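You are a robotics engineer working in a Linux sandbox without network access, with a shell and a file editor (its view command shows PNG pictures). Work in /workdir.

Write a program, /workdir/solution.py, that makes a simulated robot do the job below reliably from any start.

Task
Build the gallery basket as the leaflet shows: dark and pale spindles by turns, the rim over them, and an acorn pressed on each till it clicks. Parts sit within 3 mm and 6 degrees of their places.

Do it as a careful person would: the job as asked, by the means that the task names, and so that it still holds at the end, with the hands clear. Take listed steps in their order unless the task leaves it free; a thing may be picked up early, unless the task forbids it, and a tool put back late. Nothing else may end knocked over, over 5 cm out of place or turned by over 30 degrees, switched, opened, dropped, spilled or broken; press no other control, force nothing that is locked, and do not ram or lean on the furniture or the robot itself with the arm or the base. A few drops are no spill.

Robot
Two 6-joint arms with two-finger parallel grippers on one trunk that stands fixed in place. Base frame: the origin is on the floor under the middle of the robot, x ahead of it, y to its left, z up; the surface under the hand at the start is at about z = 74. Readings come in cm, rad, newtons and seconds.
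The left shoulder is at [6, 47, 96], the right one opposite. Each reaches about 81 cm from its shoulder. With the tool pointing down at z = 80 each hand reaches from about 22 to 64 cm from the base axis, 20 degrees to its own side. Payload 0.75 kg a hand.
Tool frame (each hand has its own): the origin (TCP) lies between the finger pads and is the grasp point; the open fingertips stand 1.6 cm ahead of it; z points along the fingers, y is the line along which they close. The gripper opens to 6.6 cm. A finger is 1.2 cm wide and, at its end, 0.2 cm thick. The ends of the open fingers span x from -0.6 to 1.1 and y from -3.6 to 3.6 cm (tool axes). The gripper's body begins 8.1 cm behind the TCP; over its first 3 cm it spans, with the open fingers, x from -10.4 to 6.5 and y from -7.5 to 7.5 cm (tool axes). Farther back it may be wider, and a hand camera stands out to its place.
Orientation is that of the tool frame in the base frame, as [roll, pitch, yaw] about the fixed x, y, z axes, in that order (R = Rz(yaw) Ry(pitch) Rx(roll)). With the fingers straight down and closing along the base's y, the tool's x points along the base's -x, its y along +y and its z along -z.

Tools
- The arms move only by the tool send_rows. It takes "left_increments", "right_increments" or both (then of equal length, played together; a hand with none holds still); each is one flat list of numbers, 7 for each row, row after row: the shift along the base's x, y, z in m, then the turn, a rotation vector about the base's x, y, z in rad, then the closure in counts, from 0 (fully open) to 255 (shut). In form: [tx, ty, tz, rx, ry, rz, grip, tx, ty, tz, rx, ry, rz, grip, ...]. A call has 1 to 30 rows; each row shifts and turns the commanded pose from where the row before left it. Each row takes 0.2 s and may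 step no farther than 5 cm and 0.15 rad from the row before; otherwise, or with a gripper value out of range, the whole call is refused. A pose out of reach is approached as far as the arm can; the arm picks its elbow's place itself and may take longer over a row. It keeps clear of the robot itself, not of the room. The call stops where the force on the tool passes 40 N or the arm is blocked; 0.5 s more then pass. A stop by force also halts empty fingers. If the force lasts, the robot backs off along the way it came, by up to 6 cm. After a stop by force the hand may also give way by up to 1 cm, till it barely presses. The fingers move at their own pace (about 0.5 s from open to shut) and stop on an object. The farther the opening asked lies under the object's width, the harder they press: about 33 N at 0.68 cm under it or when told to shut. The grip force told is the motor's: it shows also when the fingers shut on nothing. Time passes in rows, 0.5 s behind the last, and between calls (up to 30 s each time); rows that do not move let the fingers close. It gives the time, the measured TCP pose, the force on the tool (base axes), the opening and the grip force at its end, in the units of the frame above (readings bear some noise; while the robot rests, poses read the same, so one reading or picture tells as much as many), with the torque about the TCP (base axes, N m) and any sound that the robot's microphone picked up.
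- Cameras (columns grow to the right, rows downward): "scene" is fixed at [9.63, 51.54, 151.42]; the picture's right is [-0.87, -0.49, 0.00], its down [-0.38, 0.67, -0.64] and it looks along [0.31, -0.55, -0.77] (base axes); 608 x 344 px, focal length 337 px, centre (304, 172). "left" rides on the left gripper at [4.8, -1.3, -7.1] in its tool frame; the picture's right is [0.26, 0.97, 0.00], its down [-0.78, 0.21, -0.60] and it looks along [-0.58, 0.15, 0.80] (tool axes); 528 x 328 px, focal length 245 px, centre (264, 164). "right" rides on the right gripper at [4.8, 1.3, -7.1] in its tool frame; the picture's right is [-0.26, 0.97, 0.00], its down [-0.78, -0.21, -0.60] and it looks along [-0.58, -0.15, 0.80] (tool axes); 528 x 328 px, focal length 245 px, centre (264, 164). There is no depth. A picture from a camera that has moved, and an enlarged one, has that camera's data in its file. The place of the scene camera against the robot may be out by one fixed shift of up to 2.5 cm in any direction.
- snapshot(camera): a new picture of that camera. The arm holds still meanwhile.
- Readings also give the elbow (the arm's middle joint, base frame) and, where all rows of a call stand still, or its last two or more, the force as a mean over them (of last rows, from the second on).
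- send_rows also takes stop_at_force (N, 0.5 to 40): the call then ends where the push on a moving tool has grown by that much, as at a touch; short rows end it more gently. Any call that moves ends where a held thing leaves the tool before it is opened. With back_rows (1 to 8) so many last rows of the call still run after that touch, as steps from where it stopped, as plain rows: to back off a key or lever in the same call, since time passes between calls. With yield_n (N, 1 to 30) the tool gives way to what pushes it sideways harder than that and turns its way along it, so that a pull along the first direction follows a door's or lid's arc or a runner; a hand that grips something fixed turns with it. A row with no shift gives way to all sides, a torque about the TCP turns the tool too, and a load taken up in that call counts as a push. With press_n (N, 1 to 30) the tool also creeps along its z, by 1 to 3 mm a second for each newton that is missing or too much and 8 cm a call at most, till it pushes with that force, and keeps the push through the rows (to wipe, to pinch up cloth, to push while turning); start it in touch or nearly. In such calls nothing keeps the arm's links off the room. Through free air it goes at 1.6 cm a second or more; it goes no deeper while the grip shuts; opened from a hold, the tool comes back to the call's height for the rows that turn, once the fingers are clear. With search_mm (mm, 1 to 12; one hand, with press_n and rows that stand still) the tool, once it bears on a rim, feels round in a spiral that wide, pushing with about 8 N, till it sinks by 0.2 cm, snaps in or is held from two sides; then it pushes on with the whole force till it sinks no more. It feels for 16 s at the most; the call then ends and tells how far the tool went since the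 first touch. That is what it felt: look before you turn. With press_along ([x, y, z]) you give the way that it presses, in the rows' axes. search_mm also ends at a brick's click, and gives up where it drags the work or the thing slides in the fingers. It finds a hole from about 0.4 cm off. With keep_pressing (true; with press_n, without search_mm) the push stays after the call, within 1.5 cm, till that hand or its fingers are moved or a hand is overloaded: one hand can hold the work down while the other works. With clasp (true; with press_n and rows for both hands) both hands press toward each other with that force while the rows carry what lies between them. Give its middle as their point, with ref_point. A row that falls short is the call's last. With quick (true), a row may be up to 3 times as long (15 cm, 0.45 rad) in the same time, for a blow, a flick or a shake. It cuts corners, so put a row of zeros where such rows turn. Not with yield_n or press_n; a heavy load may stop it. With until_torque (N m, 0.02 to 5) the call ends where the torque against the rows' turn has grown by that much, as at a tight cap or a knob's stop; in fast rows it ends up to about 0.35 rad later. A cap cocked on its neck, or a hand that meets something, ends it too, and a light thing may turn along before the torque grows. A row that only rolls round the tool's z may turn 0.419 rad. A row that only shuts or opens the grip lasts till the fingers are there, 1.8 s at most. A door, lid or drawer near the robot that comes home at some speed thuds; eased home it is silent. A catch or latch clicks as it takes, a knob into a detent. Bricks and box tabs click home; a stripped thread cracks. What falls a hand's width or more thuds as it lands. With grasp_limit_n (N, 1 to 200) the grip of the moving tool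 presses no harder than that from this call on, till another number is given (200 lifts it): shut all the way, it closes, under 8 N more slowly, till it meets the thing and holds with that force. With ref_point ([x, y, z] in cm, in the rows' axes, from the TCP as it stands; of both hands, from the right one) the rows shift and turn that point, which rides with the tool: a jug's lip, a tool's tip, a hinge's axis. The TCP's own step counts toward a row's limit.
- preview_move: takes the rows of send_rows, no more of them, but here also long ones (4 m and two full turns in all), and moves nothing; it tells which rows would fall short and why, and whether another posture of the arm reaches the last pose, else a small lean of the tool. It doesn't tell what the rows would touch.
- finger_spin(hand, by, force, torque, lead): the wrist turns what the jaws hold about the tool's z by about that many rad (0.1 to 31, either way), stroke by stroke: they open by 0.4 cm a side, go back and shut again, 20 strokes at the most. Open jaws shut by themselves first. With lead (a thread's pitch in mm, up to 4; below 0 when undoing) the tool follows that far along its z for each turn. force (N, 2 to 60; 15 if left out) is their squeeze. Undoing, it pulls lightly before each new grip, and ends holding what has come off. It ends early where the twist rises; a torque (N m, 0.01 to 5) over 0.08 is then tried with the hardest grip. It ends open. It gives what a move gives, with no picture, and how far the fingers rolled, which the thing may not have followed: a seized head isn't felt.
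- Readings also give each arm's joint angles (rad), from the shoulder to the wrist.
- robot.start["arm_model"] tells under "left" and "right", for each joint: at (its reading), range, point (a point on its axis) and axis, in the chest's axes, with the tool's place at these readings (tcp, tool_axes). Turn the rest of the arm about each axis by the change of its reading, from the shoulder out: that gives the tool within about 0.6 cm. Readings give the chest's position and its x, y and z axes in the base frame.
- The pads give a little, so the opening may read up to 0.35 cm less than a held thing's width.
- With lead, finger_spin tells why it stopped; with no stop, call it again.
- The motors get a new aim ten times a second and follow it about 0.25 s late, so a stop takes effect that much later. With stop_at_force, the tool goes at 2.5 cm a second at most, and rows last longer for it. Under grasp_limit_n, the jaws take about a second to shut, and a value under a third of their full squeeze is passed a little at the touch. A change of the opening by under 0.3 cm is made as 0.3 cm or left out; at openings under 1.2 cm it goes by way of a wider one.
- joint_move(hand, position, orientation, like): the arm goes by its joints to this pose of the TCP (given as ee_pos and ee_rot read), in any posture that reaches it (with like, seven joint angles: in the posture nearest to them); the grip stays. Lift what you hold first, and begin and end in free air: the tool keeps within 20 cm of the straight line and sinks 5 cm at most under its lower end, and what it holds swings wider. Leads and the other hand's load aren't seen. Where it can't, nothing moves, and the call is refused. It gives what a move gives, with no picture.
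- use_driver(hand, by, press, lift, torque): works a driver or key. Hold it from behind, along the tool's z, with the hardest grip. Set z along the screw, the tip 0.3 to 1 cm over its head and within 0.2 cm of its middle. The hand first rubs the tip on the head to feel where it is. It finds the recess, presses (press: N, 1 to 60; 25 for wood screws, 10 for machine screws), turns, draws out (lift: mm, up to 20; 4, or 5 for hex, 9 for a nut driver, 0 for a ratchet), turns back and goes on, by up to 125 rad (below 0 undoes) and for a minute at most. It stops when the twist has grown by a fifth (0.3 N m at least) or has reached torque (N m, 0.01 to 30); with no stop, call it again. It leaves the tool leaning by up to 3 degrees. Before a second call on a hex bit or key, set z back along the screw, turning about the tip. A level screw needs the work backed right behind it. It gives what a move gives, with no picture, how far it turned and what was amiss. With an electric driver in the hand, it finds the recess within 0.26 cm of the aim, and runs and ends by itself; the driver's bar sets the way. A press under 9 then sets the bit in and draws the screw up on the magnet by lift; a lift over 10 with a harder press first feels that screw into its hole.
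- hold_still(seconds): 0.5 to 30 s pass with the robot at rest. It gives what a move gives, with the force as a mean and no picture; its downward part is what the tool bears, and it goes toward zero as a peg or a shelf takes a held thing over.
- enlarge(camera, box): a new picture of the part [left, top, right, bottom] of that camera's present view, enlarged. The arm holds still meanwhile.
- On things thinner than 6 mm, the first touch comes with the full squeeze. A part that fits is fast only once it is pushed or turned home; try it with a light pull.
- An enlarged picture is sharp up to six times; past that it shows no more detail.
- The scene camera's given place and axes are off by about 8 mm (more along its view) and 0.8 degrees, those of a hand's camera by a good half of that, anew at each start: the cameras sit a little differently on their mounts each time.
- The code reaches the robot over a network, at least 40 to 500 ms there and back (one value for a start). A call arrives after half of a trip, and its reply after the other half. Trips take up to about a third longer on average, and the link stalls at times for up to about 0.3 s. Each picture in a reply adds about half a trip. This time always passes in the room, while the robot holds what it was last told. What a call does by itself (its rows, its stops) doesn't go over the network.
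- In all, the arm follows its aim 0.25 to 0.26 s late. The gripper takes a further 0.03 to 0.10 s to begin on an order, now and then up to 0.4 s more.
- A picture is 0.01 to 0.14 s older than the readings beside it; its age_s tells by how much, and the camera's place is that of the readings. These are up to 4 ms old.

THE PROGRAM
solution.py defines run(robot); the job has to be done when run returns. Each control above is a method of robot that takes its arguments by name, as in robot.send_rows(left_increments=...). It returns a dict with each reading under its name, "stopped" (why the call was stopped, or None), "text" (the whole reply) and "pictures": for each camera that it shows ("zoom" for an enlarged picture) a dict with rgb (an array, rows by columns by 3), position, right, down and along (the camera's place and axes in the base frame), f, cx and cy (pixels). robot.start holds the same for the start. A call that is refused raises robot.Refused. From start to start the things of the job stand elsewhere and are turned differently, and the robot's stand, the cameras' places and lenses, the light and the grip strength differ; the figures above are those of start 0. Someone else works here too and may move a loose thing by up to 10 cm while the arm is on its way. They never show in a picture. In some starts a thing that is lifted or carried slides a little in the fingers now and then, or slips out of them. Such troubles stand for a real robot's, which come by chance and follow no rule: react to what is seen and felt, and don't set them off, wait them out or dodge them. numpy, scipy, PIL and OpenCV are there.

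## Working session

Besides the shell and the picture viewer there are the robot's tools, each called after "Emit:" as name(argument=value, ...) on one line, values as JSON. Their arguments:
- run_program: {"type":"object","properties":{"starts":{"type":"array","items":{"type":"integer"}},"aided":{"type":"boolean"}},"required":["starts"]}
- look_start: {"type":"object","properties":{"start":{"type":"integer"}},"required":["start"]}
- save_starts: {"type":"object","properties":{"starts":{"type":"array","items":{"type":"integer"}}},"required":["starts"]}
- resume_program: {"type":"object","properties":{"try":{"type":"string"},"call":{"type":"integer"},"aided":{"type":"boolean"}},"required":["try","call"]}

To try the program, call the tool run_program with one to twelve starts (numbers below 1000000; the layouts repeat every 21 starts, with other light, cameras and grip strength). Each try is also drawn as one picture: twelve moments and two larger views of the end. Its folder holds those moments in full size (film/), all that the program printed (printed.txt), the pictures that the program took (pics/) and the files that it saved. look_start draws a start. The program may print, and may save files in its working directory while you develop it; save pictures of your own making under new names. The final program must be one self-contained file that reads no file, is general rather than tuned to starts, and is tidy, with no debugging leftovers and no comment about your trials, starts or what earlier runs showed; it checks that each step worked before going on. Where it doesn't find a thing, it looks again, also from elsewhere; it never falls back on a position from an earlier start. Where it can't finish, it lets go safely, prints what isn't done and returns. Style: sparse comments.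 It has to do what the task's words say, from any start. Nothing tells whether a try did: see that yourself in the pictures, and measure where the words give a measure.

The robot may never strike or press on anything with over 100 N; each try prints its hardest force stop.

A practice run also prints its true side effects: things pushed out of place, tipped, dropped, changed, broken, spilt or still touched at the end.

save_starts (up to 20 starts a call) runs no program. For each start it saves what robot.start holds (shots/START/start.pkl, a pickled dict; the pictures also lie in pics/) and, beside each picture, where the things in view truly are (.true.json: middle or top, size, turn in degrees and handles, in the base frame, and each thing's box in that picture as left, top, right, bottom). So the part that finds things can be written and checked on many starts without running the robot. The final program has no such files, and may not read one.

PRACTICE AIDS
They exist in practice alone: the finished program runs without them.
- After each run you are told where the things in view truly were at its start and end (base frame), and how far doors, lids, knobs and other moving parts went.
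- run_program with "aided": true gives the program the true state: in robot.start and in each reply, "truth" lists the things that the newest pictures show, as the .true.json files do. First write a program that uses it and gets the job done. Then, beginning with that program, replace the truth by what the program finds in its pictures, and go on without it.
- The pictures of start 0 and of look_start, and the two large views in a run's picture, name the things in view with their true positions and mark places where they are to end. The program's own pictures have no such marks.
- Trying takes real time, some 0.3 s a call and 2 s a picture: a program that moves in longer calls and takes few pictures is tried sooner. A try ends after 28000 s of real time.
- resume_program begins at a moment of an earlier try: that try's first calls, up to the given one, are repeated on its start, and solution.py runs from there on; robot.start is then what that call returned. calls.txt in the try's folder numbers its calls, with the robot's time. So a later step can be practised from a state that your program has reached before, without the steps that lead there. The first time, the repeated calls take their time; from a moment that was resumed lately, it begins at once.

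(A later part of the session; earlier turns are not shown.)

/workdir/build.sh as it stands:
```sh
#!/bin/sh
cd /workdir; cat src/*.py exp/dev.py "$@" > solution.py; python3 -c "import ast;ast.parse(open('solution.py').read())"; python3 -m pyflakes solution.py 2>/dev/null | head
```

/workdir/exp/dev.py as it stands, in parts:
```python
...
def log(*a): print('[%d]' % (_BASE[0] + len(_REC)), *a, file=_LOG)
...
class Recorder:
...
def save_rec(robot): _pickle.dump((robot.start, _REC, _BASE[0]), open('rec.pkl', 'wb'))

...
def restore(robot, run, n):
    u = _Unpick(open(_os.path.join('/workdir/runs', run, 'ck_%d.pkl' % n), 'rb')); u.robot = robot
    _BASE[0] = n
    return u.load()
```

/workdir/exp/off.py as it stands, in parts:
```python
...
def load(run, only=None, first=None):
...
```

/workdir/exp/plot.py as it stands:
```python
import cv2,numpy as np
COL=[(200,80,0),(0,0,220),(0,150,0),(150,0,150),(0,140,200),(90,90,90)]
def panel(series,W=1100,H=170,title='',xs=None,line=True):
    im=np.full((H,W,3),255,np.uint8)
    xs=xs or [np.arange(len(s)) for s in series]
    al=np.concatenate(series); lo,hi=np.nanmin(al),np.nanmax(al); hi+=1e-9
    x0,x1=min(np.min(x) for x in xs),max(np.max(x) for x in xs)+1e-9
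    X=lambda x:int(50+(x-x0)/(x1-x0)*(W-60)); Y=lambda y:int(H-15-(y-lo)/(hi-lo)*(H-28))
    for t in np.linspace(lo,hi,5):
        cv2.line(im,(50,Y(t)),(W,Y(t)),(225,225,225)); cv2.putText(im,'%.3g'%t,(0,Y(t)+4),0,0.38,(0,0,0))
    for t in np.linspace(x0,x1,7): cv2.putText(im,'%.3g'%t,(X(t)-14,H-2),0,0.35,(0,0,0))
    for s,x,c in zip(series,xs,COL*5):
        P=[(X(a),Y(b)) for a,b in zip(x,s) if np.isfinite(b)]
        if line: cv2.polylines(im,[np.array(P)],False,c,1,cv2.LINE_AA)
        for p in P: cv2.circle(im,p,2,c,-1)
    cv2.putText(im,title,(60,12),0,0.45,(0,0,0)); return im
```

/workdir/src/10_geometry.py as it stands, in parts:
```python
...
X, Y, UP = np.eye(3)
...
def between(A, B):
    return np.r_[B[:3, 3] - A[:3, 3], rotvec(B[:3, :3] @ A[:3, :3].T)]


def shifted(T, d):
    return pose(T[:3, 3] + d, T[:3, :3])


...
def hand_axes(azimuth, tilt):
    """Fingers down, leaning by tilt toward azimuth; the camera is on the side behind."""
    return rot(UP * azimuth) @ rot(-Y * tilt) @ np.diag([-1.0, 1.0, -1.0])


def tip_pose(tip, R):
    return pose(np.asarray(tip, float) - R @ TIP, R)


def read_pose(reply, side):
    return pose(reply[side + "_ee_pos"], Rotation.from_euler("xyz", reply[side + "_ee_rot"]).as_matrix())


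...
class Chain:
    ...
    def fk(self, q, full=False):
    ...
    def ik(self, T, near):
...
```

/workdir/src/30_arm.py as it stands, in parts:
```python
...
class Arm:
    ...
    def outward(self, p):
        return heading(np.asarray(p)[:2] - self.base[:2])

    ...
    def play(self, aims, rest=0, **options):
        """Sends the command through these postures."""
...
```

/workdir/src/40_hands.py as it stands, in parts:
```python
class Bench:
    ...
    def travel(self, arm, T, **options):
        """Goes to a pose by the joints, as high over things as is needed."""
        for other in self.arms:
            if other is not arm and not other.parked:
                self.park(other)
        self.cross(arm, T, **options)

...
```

```bash
cd /workdir && cat > exp/j3.py <<'EOF'
import pickle, sys
exec(open('/workdir/exp/plot.py').read())
D = pickle.load(open('/workdir/tmp/j2.pkl', 'rb'))
out = D[int(sys.argv[1]), sys.argv[2]]
ims = []
x = np.arange(len(out))
for j in range(6):
    e = np.array([(o['q'] - o['a'])[j] for o in out]) * 1000
    dq = np.array([(o['q'] - o['q0'])[j] for o in out]) * 1000
    sels = [dq > 4, dq < -4, abs(dq) <= 4]
    ims.append(panel([e[s] for s in sels], xs=[x[s] for s in sels], title='e j%d (blue +, red -, green stuck)' % j, line=False, W=1300, H=150))
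ims.append(panel([np.array([o['q'][j] for o in out]) for j in (1, 2, 4)], title='q1 q2 q4', W=1300, H=150))
cv2.imwrite('/workdir/tmp/a.png', np.vstack(ims))
EOF
python3 exp/j3.py 10 right
```

```text
(no output)
```

View /workdir/tmp/a.png

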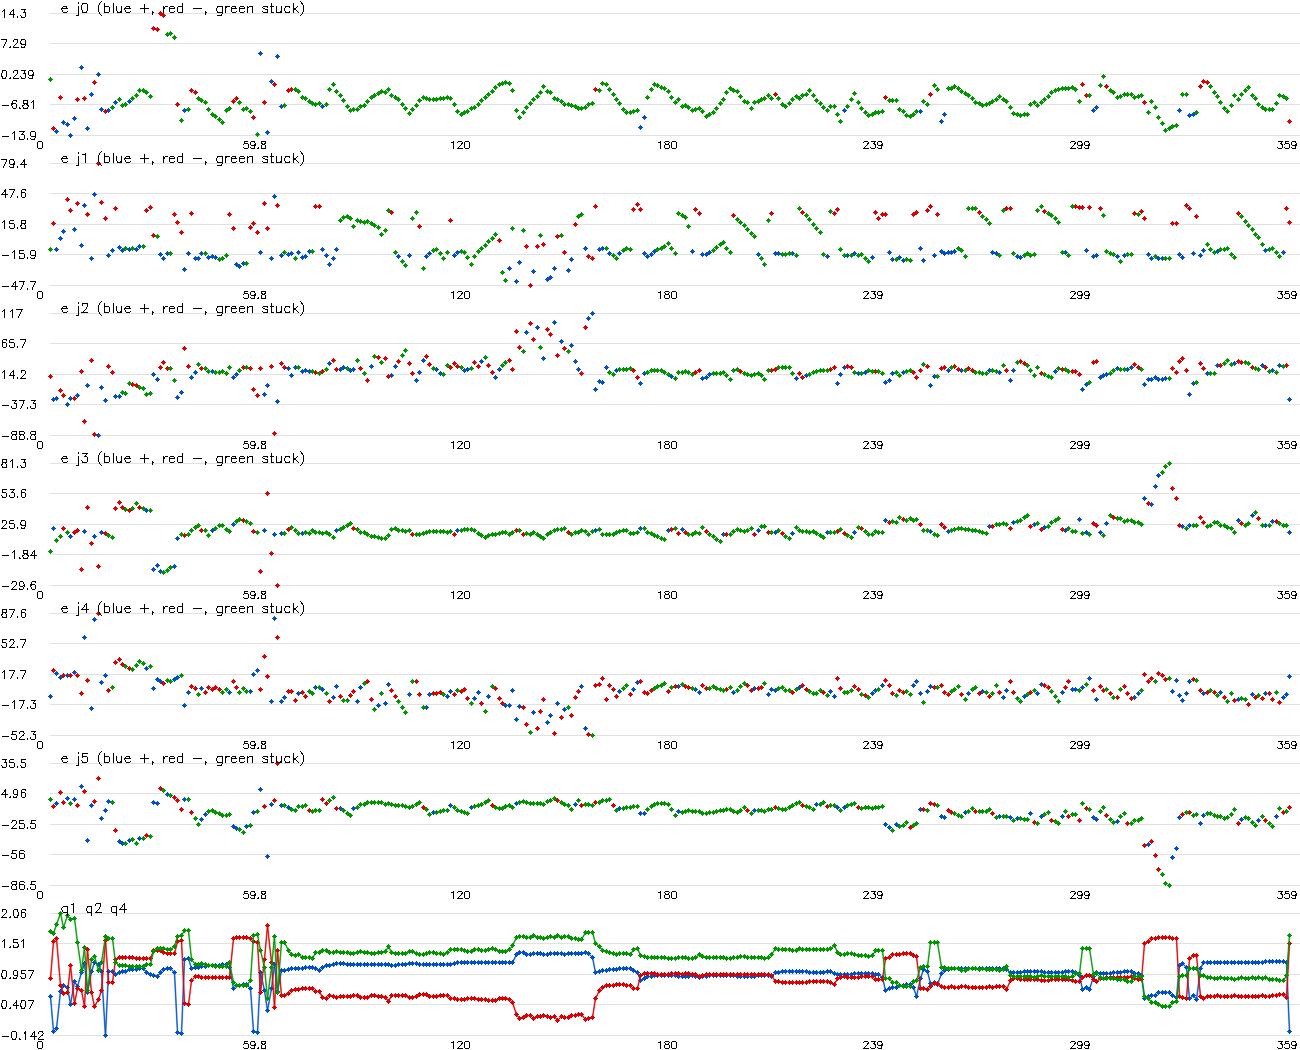

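```bash
cd /workdir && grep -l "search_mm" exp/*.py; grep -l "press_n" exp/*.py; grep -n "search_mm\|press_n" exp/*.py | cut -c1-220; ls runs; python3 exp/j1.py runs/018_start10 right 470 520 | cut -c1-170
```

```text
exp/e10.py
exp/e10.py
exp/e10.py:21:            arm.play([], rest=3, press_n=8, search_mm=6, press_along=[0, 0, -1])
002_start1
003_start5
004_start5
005_start5
006_start5
007_start26
007_start5
008_start5
009_start5
010_start0
010_start1
010_start2
011_start0
011_start1
011_start10
011_start2
011_start3
011_start4
011_start6
011_start7
011_start8
011_start9
012_start2
012_start7
013_start7
014_start7
015_start7
016_start7
017_start10
017_start4
017_start7
018_start10
018_start4
018_start7
471 1 1.7 | da    0    0    0    0    0    0 | dq   -1    2    4   16   -4  -14 | e   -7  -18    9   60    9  -57 | z 87.34 Fz 3.3
472 3 1.3 | da    1   43   13   -5  -60   -1 | dq   -2   41    9    5  -50  -14 | e  -10  -20    4   70   19  -71 | z 85.42 Fz 2.9
473 1 0.8 | da    2   10    6   -3  -20    6 | dq    0   11    7   -1  -23    1 | e  -11  -20    4   72   16  -76 | z 84.87 Fz 3.1
474 1 0.9 | da    1    3    2   -3   -4    5 | dq    0    3    5    3   -9   -4 | e  -13  -20    7   78   12  -85 | z 84.67 Fz 3.6
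475 4 1.7 | da    0    0    0    0    0    0 | dq    1    0    0    3    1   -2 | e  -12  -20    7   81   12  -87 | z 84.64 Fz 4.5
476 6 1.9 | da    0 -100  -28  -24   96   26 | dq    0  -64  -12  -47   81   53 | e  -12   17   24   58   -2  -59 | z 87.46 Fz -5.6
477 1 1.0 | da    0  -40    0    0    0    0 | dq    0  -40   -7   -9   13    9 | e  -12   17   18   49   11  -50 | z 89.60 Fz -5.2
478 10 2.8 | da  496  607 -1063 -101  472  213 | dq  500  574 -1046 -126  455  243 | e   -8  -16   35   25   -7  -19 | z 90.46 Fz -0.8
479 2 1.1 | da   -4   41  -17   24   18  -31 | dq    0   38  -12   23   12  -28 | e   -4  -19   40   24  -13  -16 | z 88.20 Fz -0.7
481 3 1.6 | da    0 -124    0    0    0    0 | dq    0  -70  -20   -2    8    3 | e   -5   35   20   22   -4  -14 | z 93.68 Fz -4.2
482 7 2.1 | da   41 -559  754   25  114  -35 | dq   36 -562  714   27  128  -36 | e   -9   32  -20   24    9  -14 | z 98.65 Fz 1.0
483 3 1.3 | da    5  106   40   -2  -14    0 | dq    5   59   58   -3  -11   -3 | e   -9  -15   -2   24   11  -17 | z 93.72 Fz 4.0
485 2 1.5 | da    0 -113    0    0    0    0 | dq    0  -74    2    0   -1    0 | e   -9   24    0   25   10  -16 | z 97.33 Fz -1.8
486 7 2.1 | da  -43  611 -779  -22 -110   33 | dq  -37  569 -746  -15 -121   24 | e   -3  -17   33   32   -1  -25 | z 93.09 Fz -2.0
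487 3 1.3 | da   -6   88  -33   -7   11    9 | dq   -5   95  -43  -12    8   17 | e   -2  -11   23   27   -4  -17 | z 88.30 Fz 0.3
489 3 1.7 | da   -5   -3   54    0  -47   -3 | dq   -5    3   45   -3  -46   -1 | e   -2   -6   14   24   -3  -15 | z 86.77 Fz 2.1
490 1 0.9 | da    0    5    2    2   -5   -2 | dq   -1    0    2    3   -3   -3 | e   -3  -11   14   25   -1  -15 | z 86.74 Fz 3.6
491 1 0.9 | da    1    5    1    0   -3    0 | dq   -1    3    1    3   -6   -2 | e   -4  -14   14   27   -3  -18 | z 86.58 Fz 3.1
492 1 0.9 | da    1    3    0   -2    1    1 | dq    0    5   14   -2   -3    1 | e   -5  -12   28   27   -7  -18 | z 85.76 Fz -1.5
493 1 0.8 | da    1    0   -9    0    3    1 | dq    0    2   -9   -3    6    0 | e   -6  -11   28   25   -4  -18 | z 85.92 Fz -0.3
494 1 0.9 | da    1   -1   -3    2   -2    0 | dq    0   -1    0    2   -7   -1 | e   -8  -10   32   25   -9  -20 | z 86.03 Fz 1.2
495 1 0.9 | da    1   -1   -3    1    3    1 | dq    1    0    1   -1   -1    2 | e   -8  -10   36   23  -13  -19 | z 86.03 Fz 1.2
496 2 1.1 | da    1    6    4    2  -11    1 | dq    3    1   -1    0   -3    4 | e   -7  -15   31   21   -5  -16 | z 86.04 Fz 1.3
497 2 1.1 | da   -1    5    6    1   -8   -3 | dq    1    2    7   -2  -16    2 | e   -5  -19   32   18  -13  -11 | z 85.81 Fz 3.5
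498 2 1.1 | da    0  -53  -13    1   22   -1 | dq   -1   -7  -10   12   23  -15 | e   -6   27   36   29  -12  -25 | z 86.42 Fz -3.9
499 1 0.9 | da   -1    2   -1   -6    1    6 | dq    0   -1   -4   -9    3   10 | e   -5   24   33   26  -10  -21 | z 86.62 Fz -3.8
500 1 0.9 | da   -1    3    2    0   -1   -1 | dq    0   -2    2   -1   -2    1 | e   -3   19   33   25  -12  -19 | z 86.69 Fz -1.8
501 1 0.9 | da   -1    4    0    1    1   -2 | dq    0    0    0    3   -5   -3 | e   -3   14   32   27  -17  -20 | z 86.75 Fz -2.4
502 1 1.1 | da   -1    4    0   -1    4    0 | dq   -3    0   -7    6   16   -4 | e   -5   10   25   33   -5  -24 | z 86.85 Fz -0.3
503 1 0.9 | da    1    4    5   -5   -7    3 | dq    0   -1    4   -2  -11    1 | e   -5    5   23   37  -10  -27 | z 86.90 Fz 0.7
504 1 0.9 | da    1    5    3   -4    1    3 | dq   -1    2    1   -9    3    7 | e   -7    2   22   31   -7  -22 | z 86.67 Fz 1.2
505 2 1.1 | da    2    6    4    4   -4   -4 | dq    1   -2   10   -3   -8    0 | e   -7   -6   28   25  -11  -18 | z 86.48 Fz 1.5
506 2 1.1 | da    1   21   -4    6   -1   -4 | dq    0   15   -6    6    6   -8 | e   -8  -12   26   25   -5  -22 | z 85.64 Fz 1.5
507 2 1.1 | da    1    1   11    0  -22    5 | dq    1    2    3   -1  -22    2 | e   -8  -11   18   24   -5  -25 | z 85.61 Fz 5.9
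508 2 1.1 | da    0   -1    8    0    1    3 | dq    0    1    9    5   -5    0 | e   -8  -10   19   29  -11  -28 | z 85.24 Fz 0.6
509 2 1.1 | da    0    5    6   -5   -8    4 | dq    1    1    3   -5    0   14 | e   -7  -13   16   28   -4  -18 | z 85.04 Fz 1.8
510 2 1.1 | da   -1    4    3    0   -8  -10 | dq    0    0   16   -2  -19   -2 | e   -5  -18   29   26  -15  -10 | z 84.64 Fz 3.3
511 1 1.1 | da    0    0    0    0    0    0 | dq    0    4   -2   -2    5   -5 | e   -5  -14   27   24   -9  -15 | z 84.39 Fz 1.4
512 6 1.9 | da    0  -74  -52    3   86   -4 | dq    0  -29  -50    2   89   -3 | e   -5   32   29   24   -6  -13 | z 87.40 Fz -5.6
514 21 6.3 | da -914 -1226 1037   38  705  -68 | dq -919 -1240  978   32  726  -63 | e  -11   18  -29   18   14   -9 | z 110.77 Fz 2.9
[ 0.01 -0.09  1.51 -0.    1.66  0.06]
```

```bash
cd /workdir && grep -v "lower" runs/018_start10/log.txt | cut -c1-160 | sed -n 1,175p
```

```text
[61] rack dark [0.95 0.87 0.85 0.82] [ 50.5  -10.    52.71 -24.84]
[61] rack pale [0.7  0.63 0.57 0.63] [61.5  24.   62.86 38.94]
[61] begin dish [53.48  5.49 74.  ] rim [43.89 35.89 74.  ] site [41.5  1.  74. ] acorns [[40.8, -12.0], [38.4, 10.0], [66.0, -33.2], [44.4, -19.2], [34.4, -14.
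[61] checkpoint 61 begun
[64]   examine [0.2  0.27 0.16 0.39 0.09 0.99 0.99 0.99 0.14 0.43 0.31 0.26 0.1 ]
[64]   refit acorn [ 0.    0.   -0.01  0.    0.    0.  ] share 0.99 n 134
[64] plan acorn [ 41.25 -12.61  74.99] [-0.82  0.58  0.01] cost 0.95 ('right', array([ 0.52, -0.37, -0.77]), array([ 40., -28.,  74.]))
[67]   refit acorn [-0.08  0.11 -0.03 -0.   -0.01 -0.  ] share 0.99 n 124
[70]   refit acorn [-0.02  0.02 -0.06 -0.   -0.    0.  ] share 0.99 n 128
[75]   at grip [-0.    0.    0.05 -0.   -0.   -0.  ]
[76]   gripped 1.66 [ 0.03  0.08  0.05 -0.   -0.   -0.  ]
[82]   in hand [ 0.04  0.06  0.13 -0.    0.01  0.  ] shares [0.6  0.65 0.62 0.65 0.64 0.6  0.28 0.5  0.33] 58
[86] checkpoint 86 t=156
[89]   examine [0.34 0.23 0.24 0.28 0.07 0.99 0.99 0.99 0.1  0.32 0.15 0.22 0.27]
[89]   refit acorn [ 0.01 -0.   -0.03 -0.   -0.   -0.  ] share 0.99 n 134
[89] plan acorn [39.45  9.58 74.96] [-0.91  0.41 -0.  ] cost 1.51 ('left', array([ 0.64, -0.15, -0.75]), array([40., 22., 74.]))
[92]   refit acorn [ 0.02 -0.04 -0.07 -0.   -0.   -0.  ] share 0.99 n 124
[96]   refit acorn [-0.04  0.04 -0.08 -0.   -0.   -0.  ] share 0.99 n 130
[100]   at grip [-0.03  0.05  0.13  0.    0.    0.  ]
[101]   gripped 1.66 [ 0.03 -0.04  0.15 -0.    0.    0.  ]
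[107]   in hand [-0.17  0.04 -0.03 -0.01 -0.04  0.01] shares [0.66 0.66 0.71 0.66 0.71 0.52 0.58 0.3  0.48] 67
[112] checkpoint 112 t=204
[116]   examine [0.25 0.23 0.25 0.17 0.25 0.35 0.36 0.21 0.99 0.99 0.99 0.06 0.34]
[116]   refit acorn [ 0.   -0.   -0.01 -0.    0.    0.  ] share 0.99 n 132
[116] plan acorn [36.7  -1.19 74.99] [-0.48 -0.88  0.  ] cost inf None
[116] plan acorn [36.7  -1.19 74.99] [-0.48 -0.88  0.  ] cost 0.00 ('right', array([-0., -0., -1.]), array([ 40.  , -22.  ,  74.94]))
[119]   refit acorn [ 0.   -0.04 -0.01  0.01 -0.    0.  ] share 0.99 n 136
[123]   refit acorn [ 0.01  0.04 -0.07  0.   -0.   -0.  ] share 0.99 n 140
[129]   at grip [ 0.04  0.   -0.04  0.   -0.    0.  ]
[130]   gripped 1.66 [-0.05  0.01 -0.13 -0.   -0.    0.01]
[133]   in hand [ 0.15  0.07  0.07  0.   -0.01 -0.01] shares [0.77] 79
[138] checkpoint 138 t=240
[142]   refit dish [ 0.04  0.01 -0.02 -0.   -0.01 -0.  ] share 0.90 n 304
[148] tow left floor 0.8570616171693815 [ 0.13 -0.15 -0.98] [ 0.1  -0.17 -0.98]
[149]   towing [47.65  3.01 74.97] [10.8 -9.5 -0.6]
[150]   towing [44.95  2.16 74.94] [ 12.2 -11.6  -0.6]
[151]   towing [42.64  1.31 74.93] [ 11.  -11.2  -0.5]
[152]   towing [40.62  0.7  74.93] [ 9.8 -9.5 -1.8]
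[153]   towing [38.4  -0.17 74.94] [ 10.1 -11.7  -2.3]
[154]   towing [36.31 -0.93 74.94] [ 10.9 -10.7  -2. ]
[186] towed [41.71  1.11 74.  ] [41.5  1.  74. ]
[186] checkpoint 186 t=336
[186] plan dark [ 50.5 -10.   74.9] [0. 0. 1.] cost 0.01 ('right', array([ 0.08,  0.06, -1.  ]), array([46.98, -4.57, 74.7 ]))
[189]   refit dark [-0.01  0.01  0.01 -0.    0.    0.  ] share 0.87 n 166
[192]   refit dark [-0.01 -0.    0.01  0.   -0.    0.  ] share 0.89 n 180
[196]   at grip [-0.04 -0.1  -0.03 -0.01  0.01  0.  ]
[197]   gripped 0.65 [-0.04 -0.07 -0.06 -0.    0.01  0.  ]
[202]   basket [-0.05 -0.02  0.01  0.    0.   -0.  ] share 0.87 n 180 doubt 0.052
[203]   in hand [ 0.07  0.07  0.07  0.   -0.   -0.  ] shares [0.93] 168
[209]   hover [0.07 0.02 0.27]
[211]   missed
[218]   hover [-0.07 -0.04  0.44]
[219]   missed
[222]   basket [ 0.01 -0.01  0.02  0.    0.   -0.  ] share 0.88 n 171 doubt 0.052
[223]   in hand [-0.01  0.01  0.03 -0.    0.    0.  ] shares [0.92] 164
[230]   hover [ 0.01 -0.1   0.47]
[233]   missed
[236]   hover [0.05 0.06 0.45]
[239]   missed
[242]   basket [ 0.    0.01  0.03  0.    0.   -0.  ] share 0.87 n 170 doubt 0.056
[243]   in hand [-0.2   0.01  0.01 -0.   -0.02  0.  ] shares [0.92] 162
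[246]   hover [ 0.05 -0.03  0.37]
[249]   missed
[256]   hover [0.07 0.21 0.45]
[259]   missed
[262]   basket [ 0.02  0.01  0.04  0.    0.   -0.  ] share 0.88 n 164 doubt 0.053
[263]   in hand [-0.67  0.04  0.01 -0.01 -0.08  0.  ] shares [0.87] 143
[270]   hover [-0.05 -0.01 -0.09]
[272]   missed
[279]   hover [ 0.13 -0.05  0.6 ]
[280]   entered 7
[282]   seated -0.08588807668940035
[284] checkpoint 284 t=434
[284] plan dark [ 51.24 -14.95  74.9 ] [0. 0. 1.] cost 0.00 ('right', array([ 0.,  0., -1.]), array([36.01, -4.17, 74.74]))
[289]   refit dark [-0.24 -0.16  0.01 -0.    0.    0.  ] share 0.79 n 139
[291]   refit dark [-0.01 -0.02  0.02 -0.   -0.    0.  ] share 0.92 n 177
[298]   at grip [-0.04 -0.1  -0.15 -0.    0.01 -0.  ]
[299]   gripped 0.65 [ 0.13 -0.04 -0.15  0.   -0.   -0.  ]
[304]   basket [-0.02  0.08  0.03  0.   -0.   -0.  ] share 0.90 n 179 doubt 0.032
[305]   in hand [-0.14  0.08 -0.    0.   -0.01  0.  ] shares [0.84] 141
[312]   hover [0.03 0.34 0.32]
[314]   missed
[317]   hover [ 0.05 -0.05  0.48]
[319]   missed
[322]   basket [ 0.01 -0.04  0.04  0.   -0.   -0.  ] share 0.89 n 185 doubt 0.030
[323]   in hand [-0.09  0.01  0.01 -0.   -0.01  0.  ] shares [0.9] 150
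[330]   hover [-0.22  0.08  0.18]
[332]   missed
[339]   hover [0.11 0.   0.63]
[342]   missed
[345]   basket [ 0.02  0.02  0.05  0.    0.   -0.  ] share 0.87 n 149 doubt 0.037
[346]   in hand [-0.54 -0.06  0.04  0.01 -0.08  0.  ] shares [0.71 0.69 0.69 0.23 0.69 0.22 0.18 0.11 0.65] 113
[351]   hover [ 0.07 -0.01  0.37]
[353]   missed
[360]   hover [ 0.07 -0.11  0.67]
[362]   missed
[365]   basket [-0.02  0.01  0.02  0.   -0.   -0.  ] share 0.88 n 151 doubt 0.040
[366]   in hand [ 0.23  0.06 -0.02 -0.01  0.04  0.  ] shares [0.79] 139
[371]   hover [-0.04 -0.01  0.43]
[374]   entered 6
[376]   seated 0.0840739451493846
[378] checkpoint 378 t=528
[378] plan dark [ 51.97 -19.89  74.9 ] [0. 0. 1.] cost 0.10 ('right', array([ 0.26,  0.15, -0.96]), array([36.46,  6.86, 74.72]))
[383]   refit dark [-0.26 -0.28  0.01 -0.    0.    0.  ] share 0.85 n 180
[385]   refit dark [ 0.04  0.04 -0.03  0.   -0.01  0.  ] share 0.88 n 190
[389]   at grip [-0.03 -0.12 -0.01 -0.    0.   -0.  ]
[390]   gripped 0.65 [-0.03 -0.1  -0.04 -0.    0.    0.  ]
[395]   basket [-0.02 -0.17  0.03 -0.   -0.    0.02] share 0.87 n 160 doubt 0.070
[399]   basket [-0.03 -0.16  0.07  0.    0.    0.02] share 0.84 n 185 doubt 0.040
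[403]   in hand [ 0.05  0.07  0.02  0.   -0.   -0.  ] shares [0.89] 161
[407]   hover [-0.03 -0.04  0.32]
[409]   missed
[416]   hover [-0.11  0.14  0.6 ]
[419]   missed
[422]   basket [-0.05 -0.16  0.03 -0.   -0.    0.02] share 0.87 n 167 doubt 0.058
[423]   in hand [ 0.45  0.   -0.11 -0.    0.06  0.  ] shares [0.97] 180
[429]   hover [-0.07  0.01  0.34]
[431]   missed
[438]   hover [-0.09  0.03  0.43]
[441]   missed
[444]   basket [ 0.03 -0.    0.06 -0.   -0.   -0.  ] share 0.87 n 162 doubt 0.075
[448]   basket [-0.02 -0.01  0.06  0.   -0.   -0.  ] share 0.79 n 177 doubt 0.040
[452]   in hand [ 0.19 -0.   -0.11  0.    0.02  0.  ] shares [0.95] 186
[457]   hover [0.06 0.02 0.45]
[460]   entered 4
[461]   seated 0.0556601114954276
[463] checkpoint 463 t=618
[463] plan dark [ 52.71 -24.84  74.9 ] [0. 0. 1.] cost 0.31 ('right', array([ 0.42,  0.24, -0.88]), array([47.14,  6.25, 74.77]))
[468]   refit dark [-0.49 -0.41 -0.03 -0.   -0.    0.  ] share 0.89 n 117
[470]   refit dark [-0.02  0.03 -0.03  0.   -0.    0.  ] share 0.91 n 212
[474]   at grip [ 0.03 -0.06  0.04  0.   -0.    0.  ]
[475]   gripped 0.65 [-0.01 -0.02  0.01  0.   -0.    0.  ]
[480]   basket [0. 0. 0. 0. 0. 0.] share 0.00 n 0 doubt 7.952
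[484]   basket [ 0.08  0.2   0.1   0.   -0.01 -0.02] share 0.80 n 219 doubt 0.035
[488]   in hand [ 0.1   0.07  0.02  0.   -0.    0.  ] shares [0.83] 167
[495]   hover [ 0.08 -0.11  0.19]
[497]   missed
[504]   hover [ 0.23 -0.02  0.83]
[508]   entered 1
[510]   seated -0.09772463129895925
[512] checkpoint 512 t=674
[512] plan pale [61.5 24.  74.9] [0. 0. 1.] cost 0.06 ('left', array([ 0.19, -0.07, -0.98]), array([33.93,  1.26, 74.74]))
[516]   refit pale [-0.19 -0.19  0.02  0.    0.   -0.  ] share 0.67 n 136
[519]   refit pale [-0.04  0.03  0.02  0.   -0.    0.  ] share 0.73 n 156
[527]   at grip [-0.01  0.07 -0.32  0.    0.    0.  ]
[528]   gripped 0.65 [ 0.15 -0.05 -0.18 -0.   -0.01  0.  ]
[533]   basket [-0.17 -0.07  0.   -0.   -0.    0.01] share 0.83 n 232 doubt 0.024
[534]   in hand [ 0.13 -0.   -0.09  0.    0.03 -0.  ] shares [0.88] 154
[538]   hover [-0.02 -0.02  0.33]
[540]   missed
[547]   hover [ 0.09 -0.06  0.54]
[549]   missed
[552]   basket [-0.1   0.12 -0.03 -0.01 -0.   -0.02] share 0.87 n 246 doubt 0.023
[553]   in hand [ 0.15 -0.    0.04 -0.    0.01  0.  ] shares [0.85] 148
[556]   hover [-0.04 -0.04  0.43]
[558]   missed
[564]   hover [0.01 0.06 0.42]
[566]   missed
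[569]   basket [-0.02  0.03 -0.02 -0.   -0.   -0.  ] share 0.84 n 234 doubt 0.025
[570]   in hand [ 0.01 -0.02  0.01  0.    0.   -0.  ] shares [0.9] 157
[577]   hover [-0.14  0.17  0.18]
[579]   entered 4
[582]   seated 0.26704612090371427
[584] checkpoint 584 t=756
[584] plan pale [61.95 28.98 74.9 ] [0. 0. 1.] cost 0.03 ('left', array([ 0.09, -0.03, -1.  ]), array([41.72,  8.85, 74.65]))
[589]   refit pale [-0.52 -0.09  0.02  0.   -0.    0.  ] share 0.75 n 131
[591]   refit pale [ 0.    0.01  0.02  0.   -0.    0.  ] share 0.81 n 158
[596]   at grip [-0.14 -0.02  0.11  0.    0.    0.  ]
[597]   gripped 0.67 [-0.13 -0.05  0.09  0.   -0.   -0.01]
[602]   basket [ 0.14 -0.06 -0.04 -0.01 -0.    0.01] share 0.64 n 181 doubt 0.028
[603]   in hand [-0.02  0.05 -0.02 -0.   -0.   -0.  ] shares [0.88] 152
[607]   hover [0.01 0.04 0.29]
[609]   missed
[613]   hover [ 0.01 -0.01  0.26]
[615]   missed
```

```bash
cd /workdir && cat exp/e10.py; ls runs/01[2-6]*/log.txt; grep -h "felt\|feel\|search\|spiral" runs/01[2-6]*/{log,printed,calls}.txt | cut -c1-300 | head -20; sed -n '/^\[203\]/,/^\[284\]/p' runs/018_start10/log.txt | cut -c1-120
```

```text
def run(robot):
    robot = Recorder(robot)
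    job = restore(robot, '012_start7', 63)
    try:
        for a in job.arms: a.load = None
        job.fixtures = posts_at([(54.5, y) for y in range(22, 40, 3)], 2.6, 2.0)
        job.parts = [Part('pale', on_table(x, y, height=0.9)) for x, y in ((54.2, 38.0), (54.1, 33), (54, 28), (53.8, 23))]
        job.right.swing(job.right.posture(tip_pose([36, -17, 88], hand_axes(1.3, 0.75))), rest=1)
        D = job.calibration.where(job.place['dish']); arm = job.left
        tilt, height = 0.45, 8.5
        take(job, arm, job.parts[0], tilt, height)
        H = apply(D, HOLES[7] + UP * DISH_TOP); R2 = hand_axes(arm.outward(H), tilt)
        job.travel(arm, goal_for(arm, R2, H + UP * 3), rest=1)
        for k, off in enumerate(((0, 0), (0.3, 0), (-0.3, 0), (0, 0.3), (0, -0.3), (0.3, -0.3), (-0.3, 0.3), (0, 0))):
            measure(arm, height); foot = arm.hold[:3, 3]
            P = H + np.r_[off, 0]
            arm.line(goal_for(arm, R2, P + UP * 1.1), 0.7)
            arm.settle(goal_for(arm, R2, P + UP * 0.6), foot, within=0.1); log('== off', off, apply(arm.tool(), foot) - H)
            t0 = arm.reply['time']; before = arm.aim
            arm.play([], rest=3, press_n=8, search_mm=6, press_along=[0, 0, -1])
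            log('search %.1fs' % (arm.reply['time'] - t0), apply(arm.tool(), foot) - H, arm.force, short(arm.reply))
            watch(job, H + UP * 1, 2.5)
            arm.aim, arm.slack = arm.q.copy(), 0.0
            arm.play([], rest=3); log('rest', apply(arm.tool(), foot) - H, arm.force)
            arm.line(shifted(arm.tool(), UP * 4), 0.7, rest=1); log('up', apply(arm.tool(), foot) - H)
    finally:
        save_rec(robot)
runs/012_start2/log.txt
runs/012_start7/log.txt
runs/013_start7/log.txt
runs/014_start7/log.txt
runs/015_start7/log.txt
runs/016_start7/log.txt
[85] search 18.7s [ 0.12 -0.42 -1.22] [ 0.66 -1.   10.2 ] the left tool went since the first touch: [-0.22, -0.05, -0.28]
[97] search 18.1s [0.21 0.09 0.05] [ 0.91 -0.77 10.19] the left tool went since the first touch: [-0.29, 0.47, -0.04]
[108] search 17.9s [-0.32  0.18  0.09] [ 0.89 -0.89 10.35] the left tool went since the first touch: [-0.31, 0.51, -0.06]
[116] search 17.8s [0.06 0.38 0.09] [ 0.08  0.02 10.32] the left tool went since the first touch: [-0.14, 0.41, -0.04]
[124] search 14.4s [ 1.37 -0.45 -0.94] [-0.52  0.17  9.7 ] the left tool went since the first touch: [0.98, 0.38, -1.1] | stopped in row 3 (left hand): it sank and bears again, or is held from two sides; the commanded pose is now the measured one
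[136] search 6.4s [ 0.65 -0.62 -0.82] [ 1.23 -2.02  9.31] the left tool went since the first touch: [0.16, -0.03, -1.03] | stopped in row 3 (left hand): it sank and bears again, or is held from two sides; the commanded pose is now the measured one
[145] search 15.6s [ 0.76  0.31 -0.96] [-1.02  1.13  9.89] the left tool went since the first touch: [1.0, 0.18, -1.15] | stopped in row 3 (left hand): it sank and bears again, or is held from two sides; the commanded pose is now the measured one
[154] search 3.6s [ 0.32 -0.36 -0.9 ] [-1.57  2.44  6.12] the left tool went since the first touch: [0.03, -0.06, -1.08] | stopped in row 3 (left hand): it sank and bears again, or is held from two sides; the commanded pose is now the measured one
[203]   in hand [ 0.07  0.07  0.07  0.   -0.   -0.  ] shares [0.93] 168
[209]   hover [0.07 0.02 0.27]
[210]    lower [-0.04 -0.02  0.5 ] lag 0.23
[211]    lower [ 0.1  -0.07  0.44] lag 0.67
[211]   missed
[218]   hover [-0.07 -0.04  0.44]
[219]    lower [-0.   -0.01  1.06] lag 0.62
[219]   missed
[222]   basket [ 0.01 -0.01  0.02  0.    0.   -0.  ] share 0.88 n 171 doubt 0.052
[223]   in hand [-0.01  0.01  0.03 -0.    0.    0.  ] shares [0.92] 164
[230]   hover [ 0.01 -0.1   0.47]
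[231]    lower [0.14 0.23 0.48] lag 0.01
[232]    lower [0.14 0.24 0.45] lag 0.46
[233]    lower [0.04 0.15 0.45] lag 0.91
[233]   missed
[236]   hover [0.05 0.06 0.45]
[237]    lower [0.03 0.04 0.44] lag 0.00
[238]    lower [0.18 0.2  0.44] lag 0.44
[239]    lower [0.18 0.2  0.43] lag 0.87
[239]   missed
[242]   basket [ 0.    0.01  0.03  0.    0.   -0.  ] share 0.87 n 170 doubt 0.056
[243]   in hand [-0.2   0.01  0.01 -0.   -0.02  0.  ] shares [0.92] 162
[246]   hover [ 0.05 -0.03  0.37]
[247]    lower [0.08 0.14 0.61] lag 0.24
[248]    lower [0.23 0.28 0.38] lag 0.51
[249]    lower [0.15 0.21 0.39] lag 0.91
[249]   missed
[256]   hover [0.07 0.21 0.45]
[257]    lower [-0.02  0.06  0.38] lag 0.00
[258]    lower [0.09 0.15 0.35] lag 0.35
[259]    lower [0.03 0.05 0.35] lag 0.69
[259]   missed
[262]   basket [ 0.02  0.01  0.04  0.    0.   -0.  ] share 0.88 n 164 doubt 0.053
[263]   in hand [-0.67  0.04  0.01 -0.01 -0.08  0.  ] shares [0.87] 143
[270]   hover [-0.05 -0.01 -0.09]
[271]    lower [0.13 0.15 0.41] lag 0.41
[272]    lower [0.19 0.23 1.13] lag 1.54
[272]   missed
[279]   hover [ 0.13 -0.05  0.6 ]
[280]    lower [-0.12 -0.21 -0.37] lag 0.00
[280]   entered 7
[281]    lower [-0.04 -0.    0.16] lag 0.16
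[282]    lower [ 0.01  0.   -0.09] lag 0.07
[282]   seated -0.08588807668940035
[284] checkpoint 284 t=434
```

```bash
cd /workdir && ls runs/018_start10 | head -30 && cat > exp/n1.py <<'EOF'


def run(robot):
    robot = Recorder(robot)
    job = restore(robot, '018_start10', 186)
    try:
        arm = job.right
        T = tip_pose([46, -6, 92], hand_axes(arm.outward([46, -6, 0]), 0.1))
        job.travel(arm, T, rest=3)
        def show(tag, r):
            P = read_pose(r, 'right'); q = arm.chain.ik(P, arm.q)
            log(tag, '%.2f' % r['time'], np.round(1000 * (q - arm.aim)).astype(int), np.round(10 * between(arm.chain.fk(arm.aim), P)[:3], 1), r['stopped'])
        for k in range(14):
            arm.play([], rest=1); show('one', arm.reply)
        for k in range(8):
            arm.play([], rest=6); show('six', arm.reply)
        for k in range(4):
            show('hold', robot.hold_still(seconds=1.0))
        for k in range(5):
            arm.play([], rest=1, stop_at_force=30); show('saf', arm.reply)
        C = arm.chain.fk(arm.aim)
        for k in range(10):
            p = C[:3, 3] + UP * (0.5 * (k % 2) if k < 4 else 0)
            r = robot.joint_move(hand='right', position=[float(v) for v in p], orientation=[float(v) for v in Rotation.from_matrix(C[:3, :3]).as_euler('xyz')])
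            show('joint', r)
        log(r['text'])
        for k in range(5):
            arm.play([], rest=1); show('one', arm.reply)
    finally:
        save_rec(robot)
EOF
./build.sh exp/n1.py
```

```text
calls.txt
ck_112.pkl
ck_138.pkl
ck_186.pkl
ck_284.pkl
ck_378.pkl
ck_463.pkl
ck_512.pkl
ck_584.pkl
ck_61.pkl
ck_651.pkl
ck_711.pkl
ck_740.pkl
ck_86.pkl
errors.pkl
film
film.png
log.txt
pics
printed.txt
rec.pkl
solution.py
```

Emit:
resume_program(try="018_start10", call=186)

```text
start 10: the program ran to its end; ended at 391 s after 47 calls; force stops 0; side effects: none; picture: runs/019_start10/film.png
truly, at the start (base frame, cm): basket dish middle [53.6, 6.0, 74.9], turned -90.0 degrees; walnut spindle middle [50.8, -9.5, 79.6], turned 99.0 degrees; maple spindle middle [62.6, 39.2, 79.6], turned 85.0 degrees; walnut spindle middle [51.6, -14.5, 79.6], turned 99.0 degrees; maple spindle middle [62.2, 34.2, 79.6], turned 85.0 degrees; walnut spindle middle [52.4, -19.4, 79.6], turned 99.0 degrees; maple spindle middle [61.8, 29.3, 79.6], turned 85.0 degrees; walnut spindle middle [53.2, -24.3, 79.6], turned 99.0 degrees; maple spindle middle [61.4, 24.3, 79.6], turned 85.0 degrees; basket rim middle [43.9, 36.3, 74.6], turned 168.0 degrees; acorn finial middle [66.6, 12.4, 74.9], turned 158.0 degrees; acorn finial middle [47.7, -32.9, 74.9], turned -33.0 degrees; acorn finial middle [67.0, -32.7, 74.9], turned 32.0 degrees; acorn finial middle [38.5, 10.4, 74.9], turned 156.0 degrees; acorn finial middle [40.6, -11.6, 74.9], turned 145.0 degrees; acorn finial middle [44.5, -18.8, 74.9], turned 133.0 degrees
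truly, at the end (base frame, cm): basket dish middle [41.9, 1.5, 74.9], turned -92.0 degrees; walnut spindle middle [50.8, -9.5, 79.6], turned 99.0 degrees; maple spindle middle [62.6, 39.2, 79.6], turned 85.0 degrees; walnut spindle middle [51.6, -14.5, 79.6], turned 99.0 degrees; maple spindle middle [62.2, 34.2, 79.6], turned 85.0 degrees; walnut spindle middle [52.4, -19.4, 79.6], turned 99.0 degrees; maple spindle middle [61.8, 29.3, 79.6], turned 85.0 degrees; walnut spindle middle [53.2, -24.3, 79.6], turned 99.0 degrees; maple spindle middle [61.4, 24.3, 79.6], turned 85.0 degrees; basket rim middle [43.9, 36.3, 74.6], turned 168.0 degrees; acorn finial middle [66.6, 12.4, 74.9], turned 158.0 degrees; acorn finial middle [47.7, -32.9, 74.9], turned -33.0 degrees; acorn finial middle [67.0, -32.7, 74.9], turned 32.0 degrees; acorn finial middle [40.2, 22.5, 75.2], turned -105.0 degrees; acorn finial middle [40.5, -27.8, 75.2], turned 100.0 degrees; acorn finial middle [44.5, -18.8, 74.9], turned 133.0 degrees
```

```bash
cd /workdir && cat runs/019_start10/log.txt | cut -c1-200
```

```text
[188] one 339.50 [-2 29 13 19  3 -6] [ -4.3  -0.5 -21.5] None
[189] one 340.40 [-2 29 12 19  5 -6] [ -4.2  -0.6 -21.1] None
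[190] one 341.20 [-2 27 14 19  2 -6] [ -4.1  -0.6 -20.7] None
[191] one 342.10 [-2 28 12 19  4 -6] [ -4.   -0.6 -20.4] None
[192] one 343.00 [-3 26 15 20  1 -7] [ -3.9  -0.6 -20.1] None
[193] one 343.90 [-3 26 13 20  3 -7] [ -3.8  -0.6 -19.6] None
[194] one 344.80 [-3 26 13 19  2 -6] [ -3.7  -0.6 -19.3] None
[195] one 345.70 [-3 26 11 19  4 -6] [ -3.6  -0.6 -18.9] None
[196] one 346.60 [-3 27  9 19  6 -6] [ -3.5  -0.6 -18.6] None
[197] one 347.50 [-3 24 13 19  2 -6] [ -3.4  -0.7 -18.5] None
[198] one 348.40 [-3 25 11 19  3 -6] [ -3.3  -0.7 -18.2] None
[199] one 349.30 [-3 25 10 19  4 -6] [ -3.3  -0.7 -17.9] None
[200] one 350.20 [-3 23 14 19  1 -7] [ -3.3  -0.7 -17.6] None
[201] one 351.10 [-3 23 12 19  2 -7] [ -3.2  -0.7 -17.4] None
[202] six 352.90 [-4 21 15 19  0 -6] [ -3.1  -0.8 -16.8] None
[203] six 354.80 [-4 21 12 20  2 -6] [ -3.   -0.8 -16.3] None
[204] six 356.70 [-4 21 11 19  2 -6] [ -2.7  -0.7 -15.5] None
[205] six 358.60 [-4 20 11 19  2 -6] [ -2.7  -0.7 -15. ] None
[206] six 360.50 [-4 19 11 19  2 -6] [ -2.8  -0.7 -14.7] None
[207] six 362.40 [-4 17 13 19  0 -6] [ -2.7  -0.7 -14.2] None
[208] six 364.20 [-4 18 11 19  2 -6] [ -2.6  -0.7 -13.9] None
[209] six 366.10 [-4 16 13 19 -1 -5] [ -2.5  -0.7 -13.5] None
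[210] hold 367.80 [-4 16 11 19  1 -6] [ -2.5  -0.8 -12.8] None
[211] hold 369.50 [-5 16  9 19  3 -6] [ -2.4  -0.8 -12.5] None
[212] hold 371.20 [-4 14 13 19 -1 -6] [ -2.4  -0.8 -12.3] None
[213] hold 372.90 [-5 14 11 19  1 -6] [ -2.3  -0.8 -12. ] None
[214] saf 373.80 [-5 14 11 19  1 -6] [ -2.3  -0.8 -11.9] None
[215] saf 374.70 [-5 14 11 19  1 -6] [ -2.4  -0.9 -11.6] None
[216] saf 375.60 [-5 12 13 19  0 -7] [ -2.4  -0.9 -11.5] None
[217] saf 376.40 [-5 13 12 19  1 -7] [ -2.3  -0.9 -11.3] None
[218] saf 377.30 [-5 13 11 19  1 -7] [ -2.3  -0.9 -11.2] None
[219] joint 378.20 [-3 12 11  1  1 -4] [ -0.5  -2.6 -10.6] None
[220] joint 379.10 [ -1  14 -12  -1  20  -4] [-0.6 -2.  -4.9] None
[221] joint 380.10 [-1 14 -3  0  6 -6] [ 0.2 -1.1 -7.5] None
[222] joint 381.00 [ -1  14 -11   0  19  -5] [-0.8 -1.9 -4.9] None
[223] joint 381.90 [-1 17 -8 -2  8 -4] [ 0.4 -0.7 -7.5] None
[224] joint 382.80 [-1 16 -5 -2  6 -4] [ 0.3 -0.8 -7.9] None
[225] joint 383.60 [-1 16 -4 -2  7 -4] [ 0.1 -1.  -8.3] None
[226] joint 384.50 [-1 16 -3 -2  6 -4] [ 0.1 -1.  -8.6] None
[227] joint 385.40 [-1 15 -1 -2  5 -4] [-0.1 -1.  -8.7] None
[228] joint 386.30 [-1 17 -3 -2  6 -4] [-0.1 -1.  -8.9] None
[228] time: 386.3
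left_ee_pos: [33.59, 48.05, 110.31]
left_ee_rot: [3.056, 0.017, 3.068]
left_wrist_force: [1.5, -0.6, -0.3]
left_torque: [-0.01, -0.03, 0.02]
left_grip_width: 6.61
left_grasp_force: 0.0
left_joint angles: [0.023, -0.283, 0.0, 1.728, -0.086, 1.674, -0.059]
left_elbow: [3.41, 47.08, 126.51]
right_ee_pos: [46.14, -4.96, 95.4]
right_ee_rot: [-3.134, 0.147, -2.381]
right_wrist_force: [3.0, 2.4, 2.1]
right_torque: [-0.08, 0.15, 0.01]
right_grip_width: 6.55
right_grasp_force: 0.1
right_joint angles: [0.813, 0.777, 0.0, 0.73, -0.014, 1.491, 0.052]
right_elbow: [23.4, -28.61, 113.21]
chest position: [0.0, -0.0, 95.99]
chest axes: [[1.0, 0.0, 0.0], [0.0, 1.0, 0.0], [0.0, 0.0, 1.0]]
[229] one 387.20 [ 0 16 -1 -2  5 -4] [-0.2 -1.  -9.1] None
[230] one 388.10 [-1 16  0 -2  4 -4] [-0.1 -1.  -9.5] None
[231] one 389.00 [ 0 16  1 -2  3 -4] [-0.2 -1.  -9.7] None
[232] one 389.90 [-1 18 -2 -2  6 -4] [-0.2 -1.1 -9.9] None
[233] one 390.70 [-1 19 -4 -2  7 -4] [-0.1 -1.  -9.8] None
```

```bash
cd /workdir && cat > exp/n1.py <<'EOF'


def run(robot):
    robot = Recorder(robot)
    job = restore(robot, '018_start10', 186)
    try:
        arm = job.right
        T = tip_pose([46, -6, 100], hand_axes(arm.outward([46, -6, 0]), 0.1))
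        job.travel(arm, T, rest=3)
        def jm(C):
            r = robot.joint_move(hand='right', position=[float(v) for v in C[:3, 3]], orientation=[float(v) for v in Rotation.from_matrix(C[:3, :3]).as_euler('xyz')])
            arm.aim = arm.chain.ik(C, arm.aim); return r
        def show(tag, r):
            P = read_pose(r, 'right'); q = arm.chain.ik(P, arm.q)
            ja = np.array(r['right_joint angles'])[[0, 1, 3, 4, 5, 6]]
            log(tag, '%.2f' % r['time'], np.round(1000 * (q - arm.aim)).astype(int), np.round(1000 * (ja - arm.aim)).astype(int), np.round(10 * between(arm.chain.fk(arm.aim), P)[:3], 1), r['stopped'])
        show('jm', jm(shifted(arm.chain.fk(arm.aim), -UP * 3)))
        def down(d, rest=0):
            arm.play([arm.chain.ik(shifted(arm.chain.fk(arm.aim), -UP * d), arm.aim)], rest=rest); show('d%.2f' % d, arm.reply)
        for k in range(16): down(0.1)
        for k in range(10): down(0.4)
        for k in range(10): down(0.4, 2)
        for k in range(10): show('jm.1', jm(shifted(arm.chain.fk(arm.aim), -UP * 0.1)))
        for k in range(8): show('jm.4', jm(shifted(arm.chain.fk(arm.aim), -UP * 0.4)))
    finally:
        save_rec(robot)
EOF
./build.sh exp/n1.py
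```

```text
(no output)
```

Emit:
resume_program(try="018_start10", call=186)

```text
start 10: the program ran to its end; ended at 392 s after 56 calls; force stops 0; side effects: none; picture: runs/020_start10/film.png
truly, at the start (base frame, cm): basket dish middle [53.6, 6.0, 74.9], turned -90.0 degrees; walnut spindle middle [50.8, -9.5, 79.6], turned 99.0 degrees; maple spindle middle [62.6, 39.2, 79.6], turned 85.0 degrees; walnut spindle middle [51.6, -14.5, 79.6], turned 99.0 degrees; maple spindle middle [62.2, 34.2, 79.6], turned 85.0 degrees; walnut spindle middle [52.4, -19.4, 79.6], turned 99.0 degrees; maple spindle middle [61.8, 29.3, 79.6], turned 85.0 degrees; walnut spindle middle [53.2, -24.3, 79.6], turned 99.0 degrees; maple spindle middle [61.4, 24.3, 79.6], turned 85.0 degrees; basket rim middle [43.9, 36.3, 74.6], turned 168.0 degrees; acorn finial middle [66.6, 12.4, 74.9], turned 158.0 degrees; acorn finial middle [47.7, -32.9, 74.9], turned -33.0 degrees; acorn finial middle [67.0, -32.7, 74.9], turned 32.0 degrees; acorn finial middle [38.5, 10.4, 74.9], turned 156.0 degrees; acorn finial middle [40.6, -11.6, 74.9], turned 145.0 degrees; acorn finial middle [44.5, -18.8, 74.9], turned 133.0 degrees
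truly, at the end (base frame, cm): basket dish middle [41.9, 1.5, 74.9], turned -92.0 degrees; walnut spindle middle [50.8, -9.5, 79.6], turned 99.0 degrees; maple spindle middle [62.6, 39.2, 79.6], turned 85.0 degrees; walnut spindle middle [51.6, -14.5, 79.6], turned 99.0 degrees; maple spindle middle [62.2, 34.2, 79.6], turned 85.0 degrees; walnut spindle middle [52.4, -19.4, 79.6], turned 99.0 degrees; maple spindle middle [61.8, 29.3, 79.6], turned 85.0 degrees; walnut spindle middle [53.2, -24.3, 79.6], turned 99.0 degrees; maple spindle middle [61.4, 24.3, 79.6], turned 85.0 degrees; basket rim middle [43.9, 36.3, 74.6], turned 168.0 degrees; acorn finial middle [66.6, 12.4, 74.9], turned 158.0 degrees; acorn finial middle [47.7, -32.9, 74.9], turned -33.0 degrees; acorn finial middle [67.0, -32.7, 74.9], turned 32.0 degrees; acorn finial middle [40.2, 22.5, 75.2], turned -105.0 degrees; acorn finial middle [40.5, -27.8, 75.2], turned 100.0 degrees; acorn finial middle [44.5, -18.8, 74.9], turned 133.0 degrees
```

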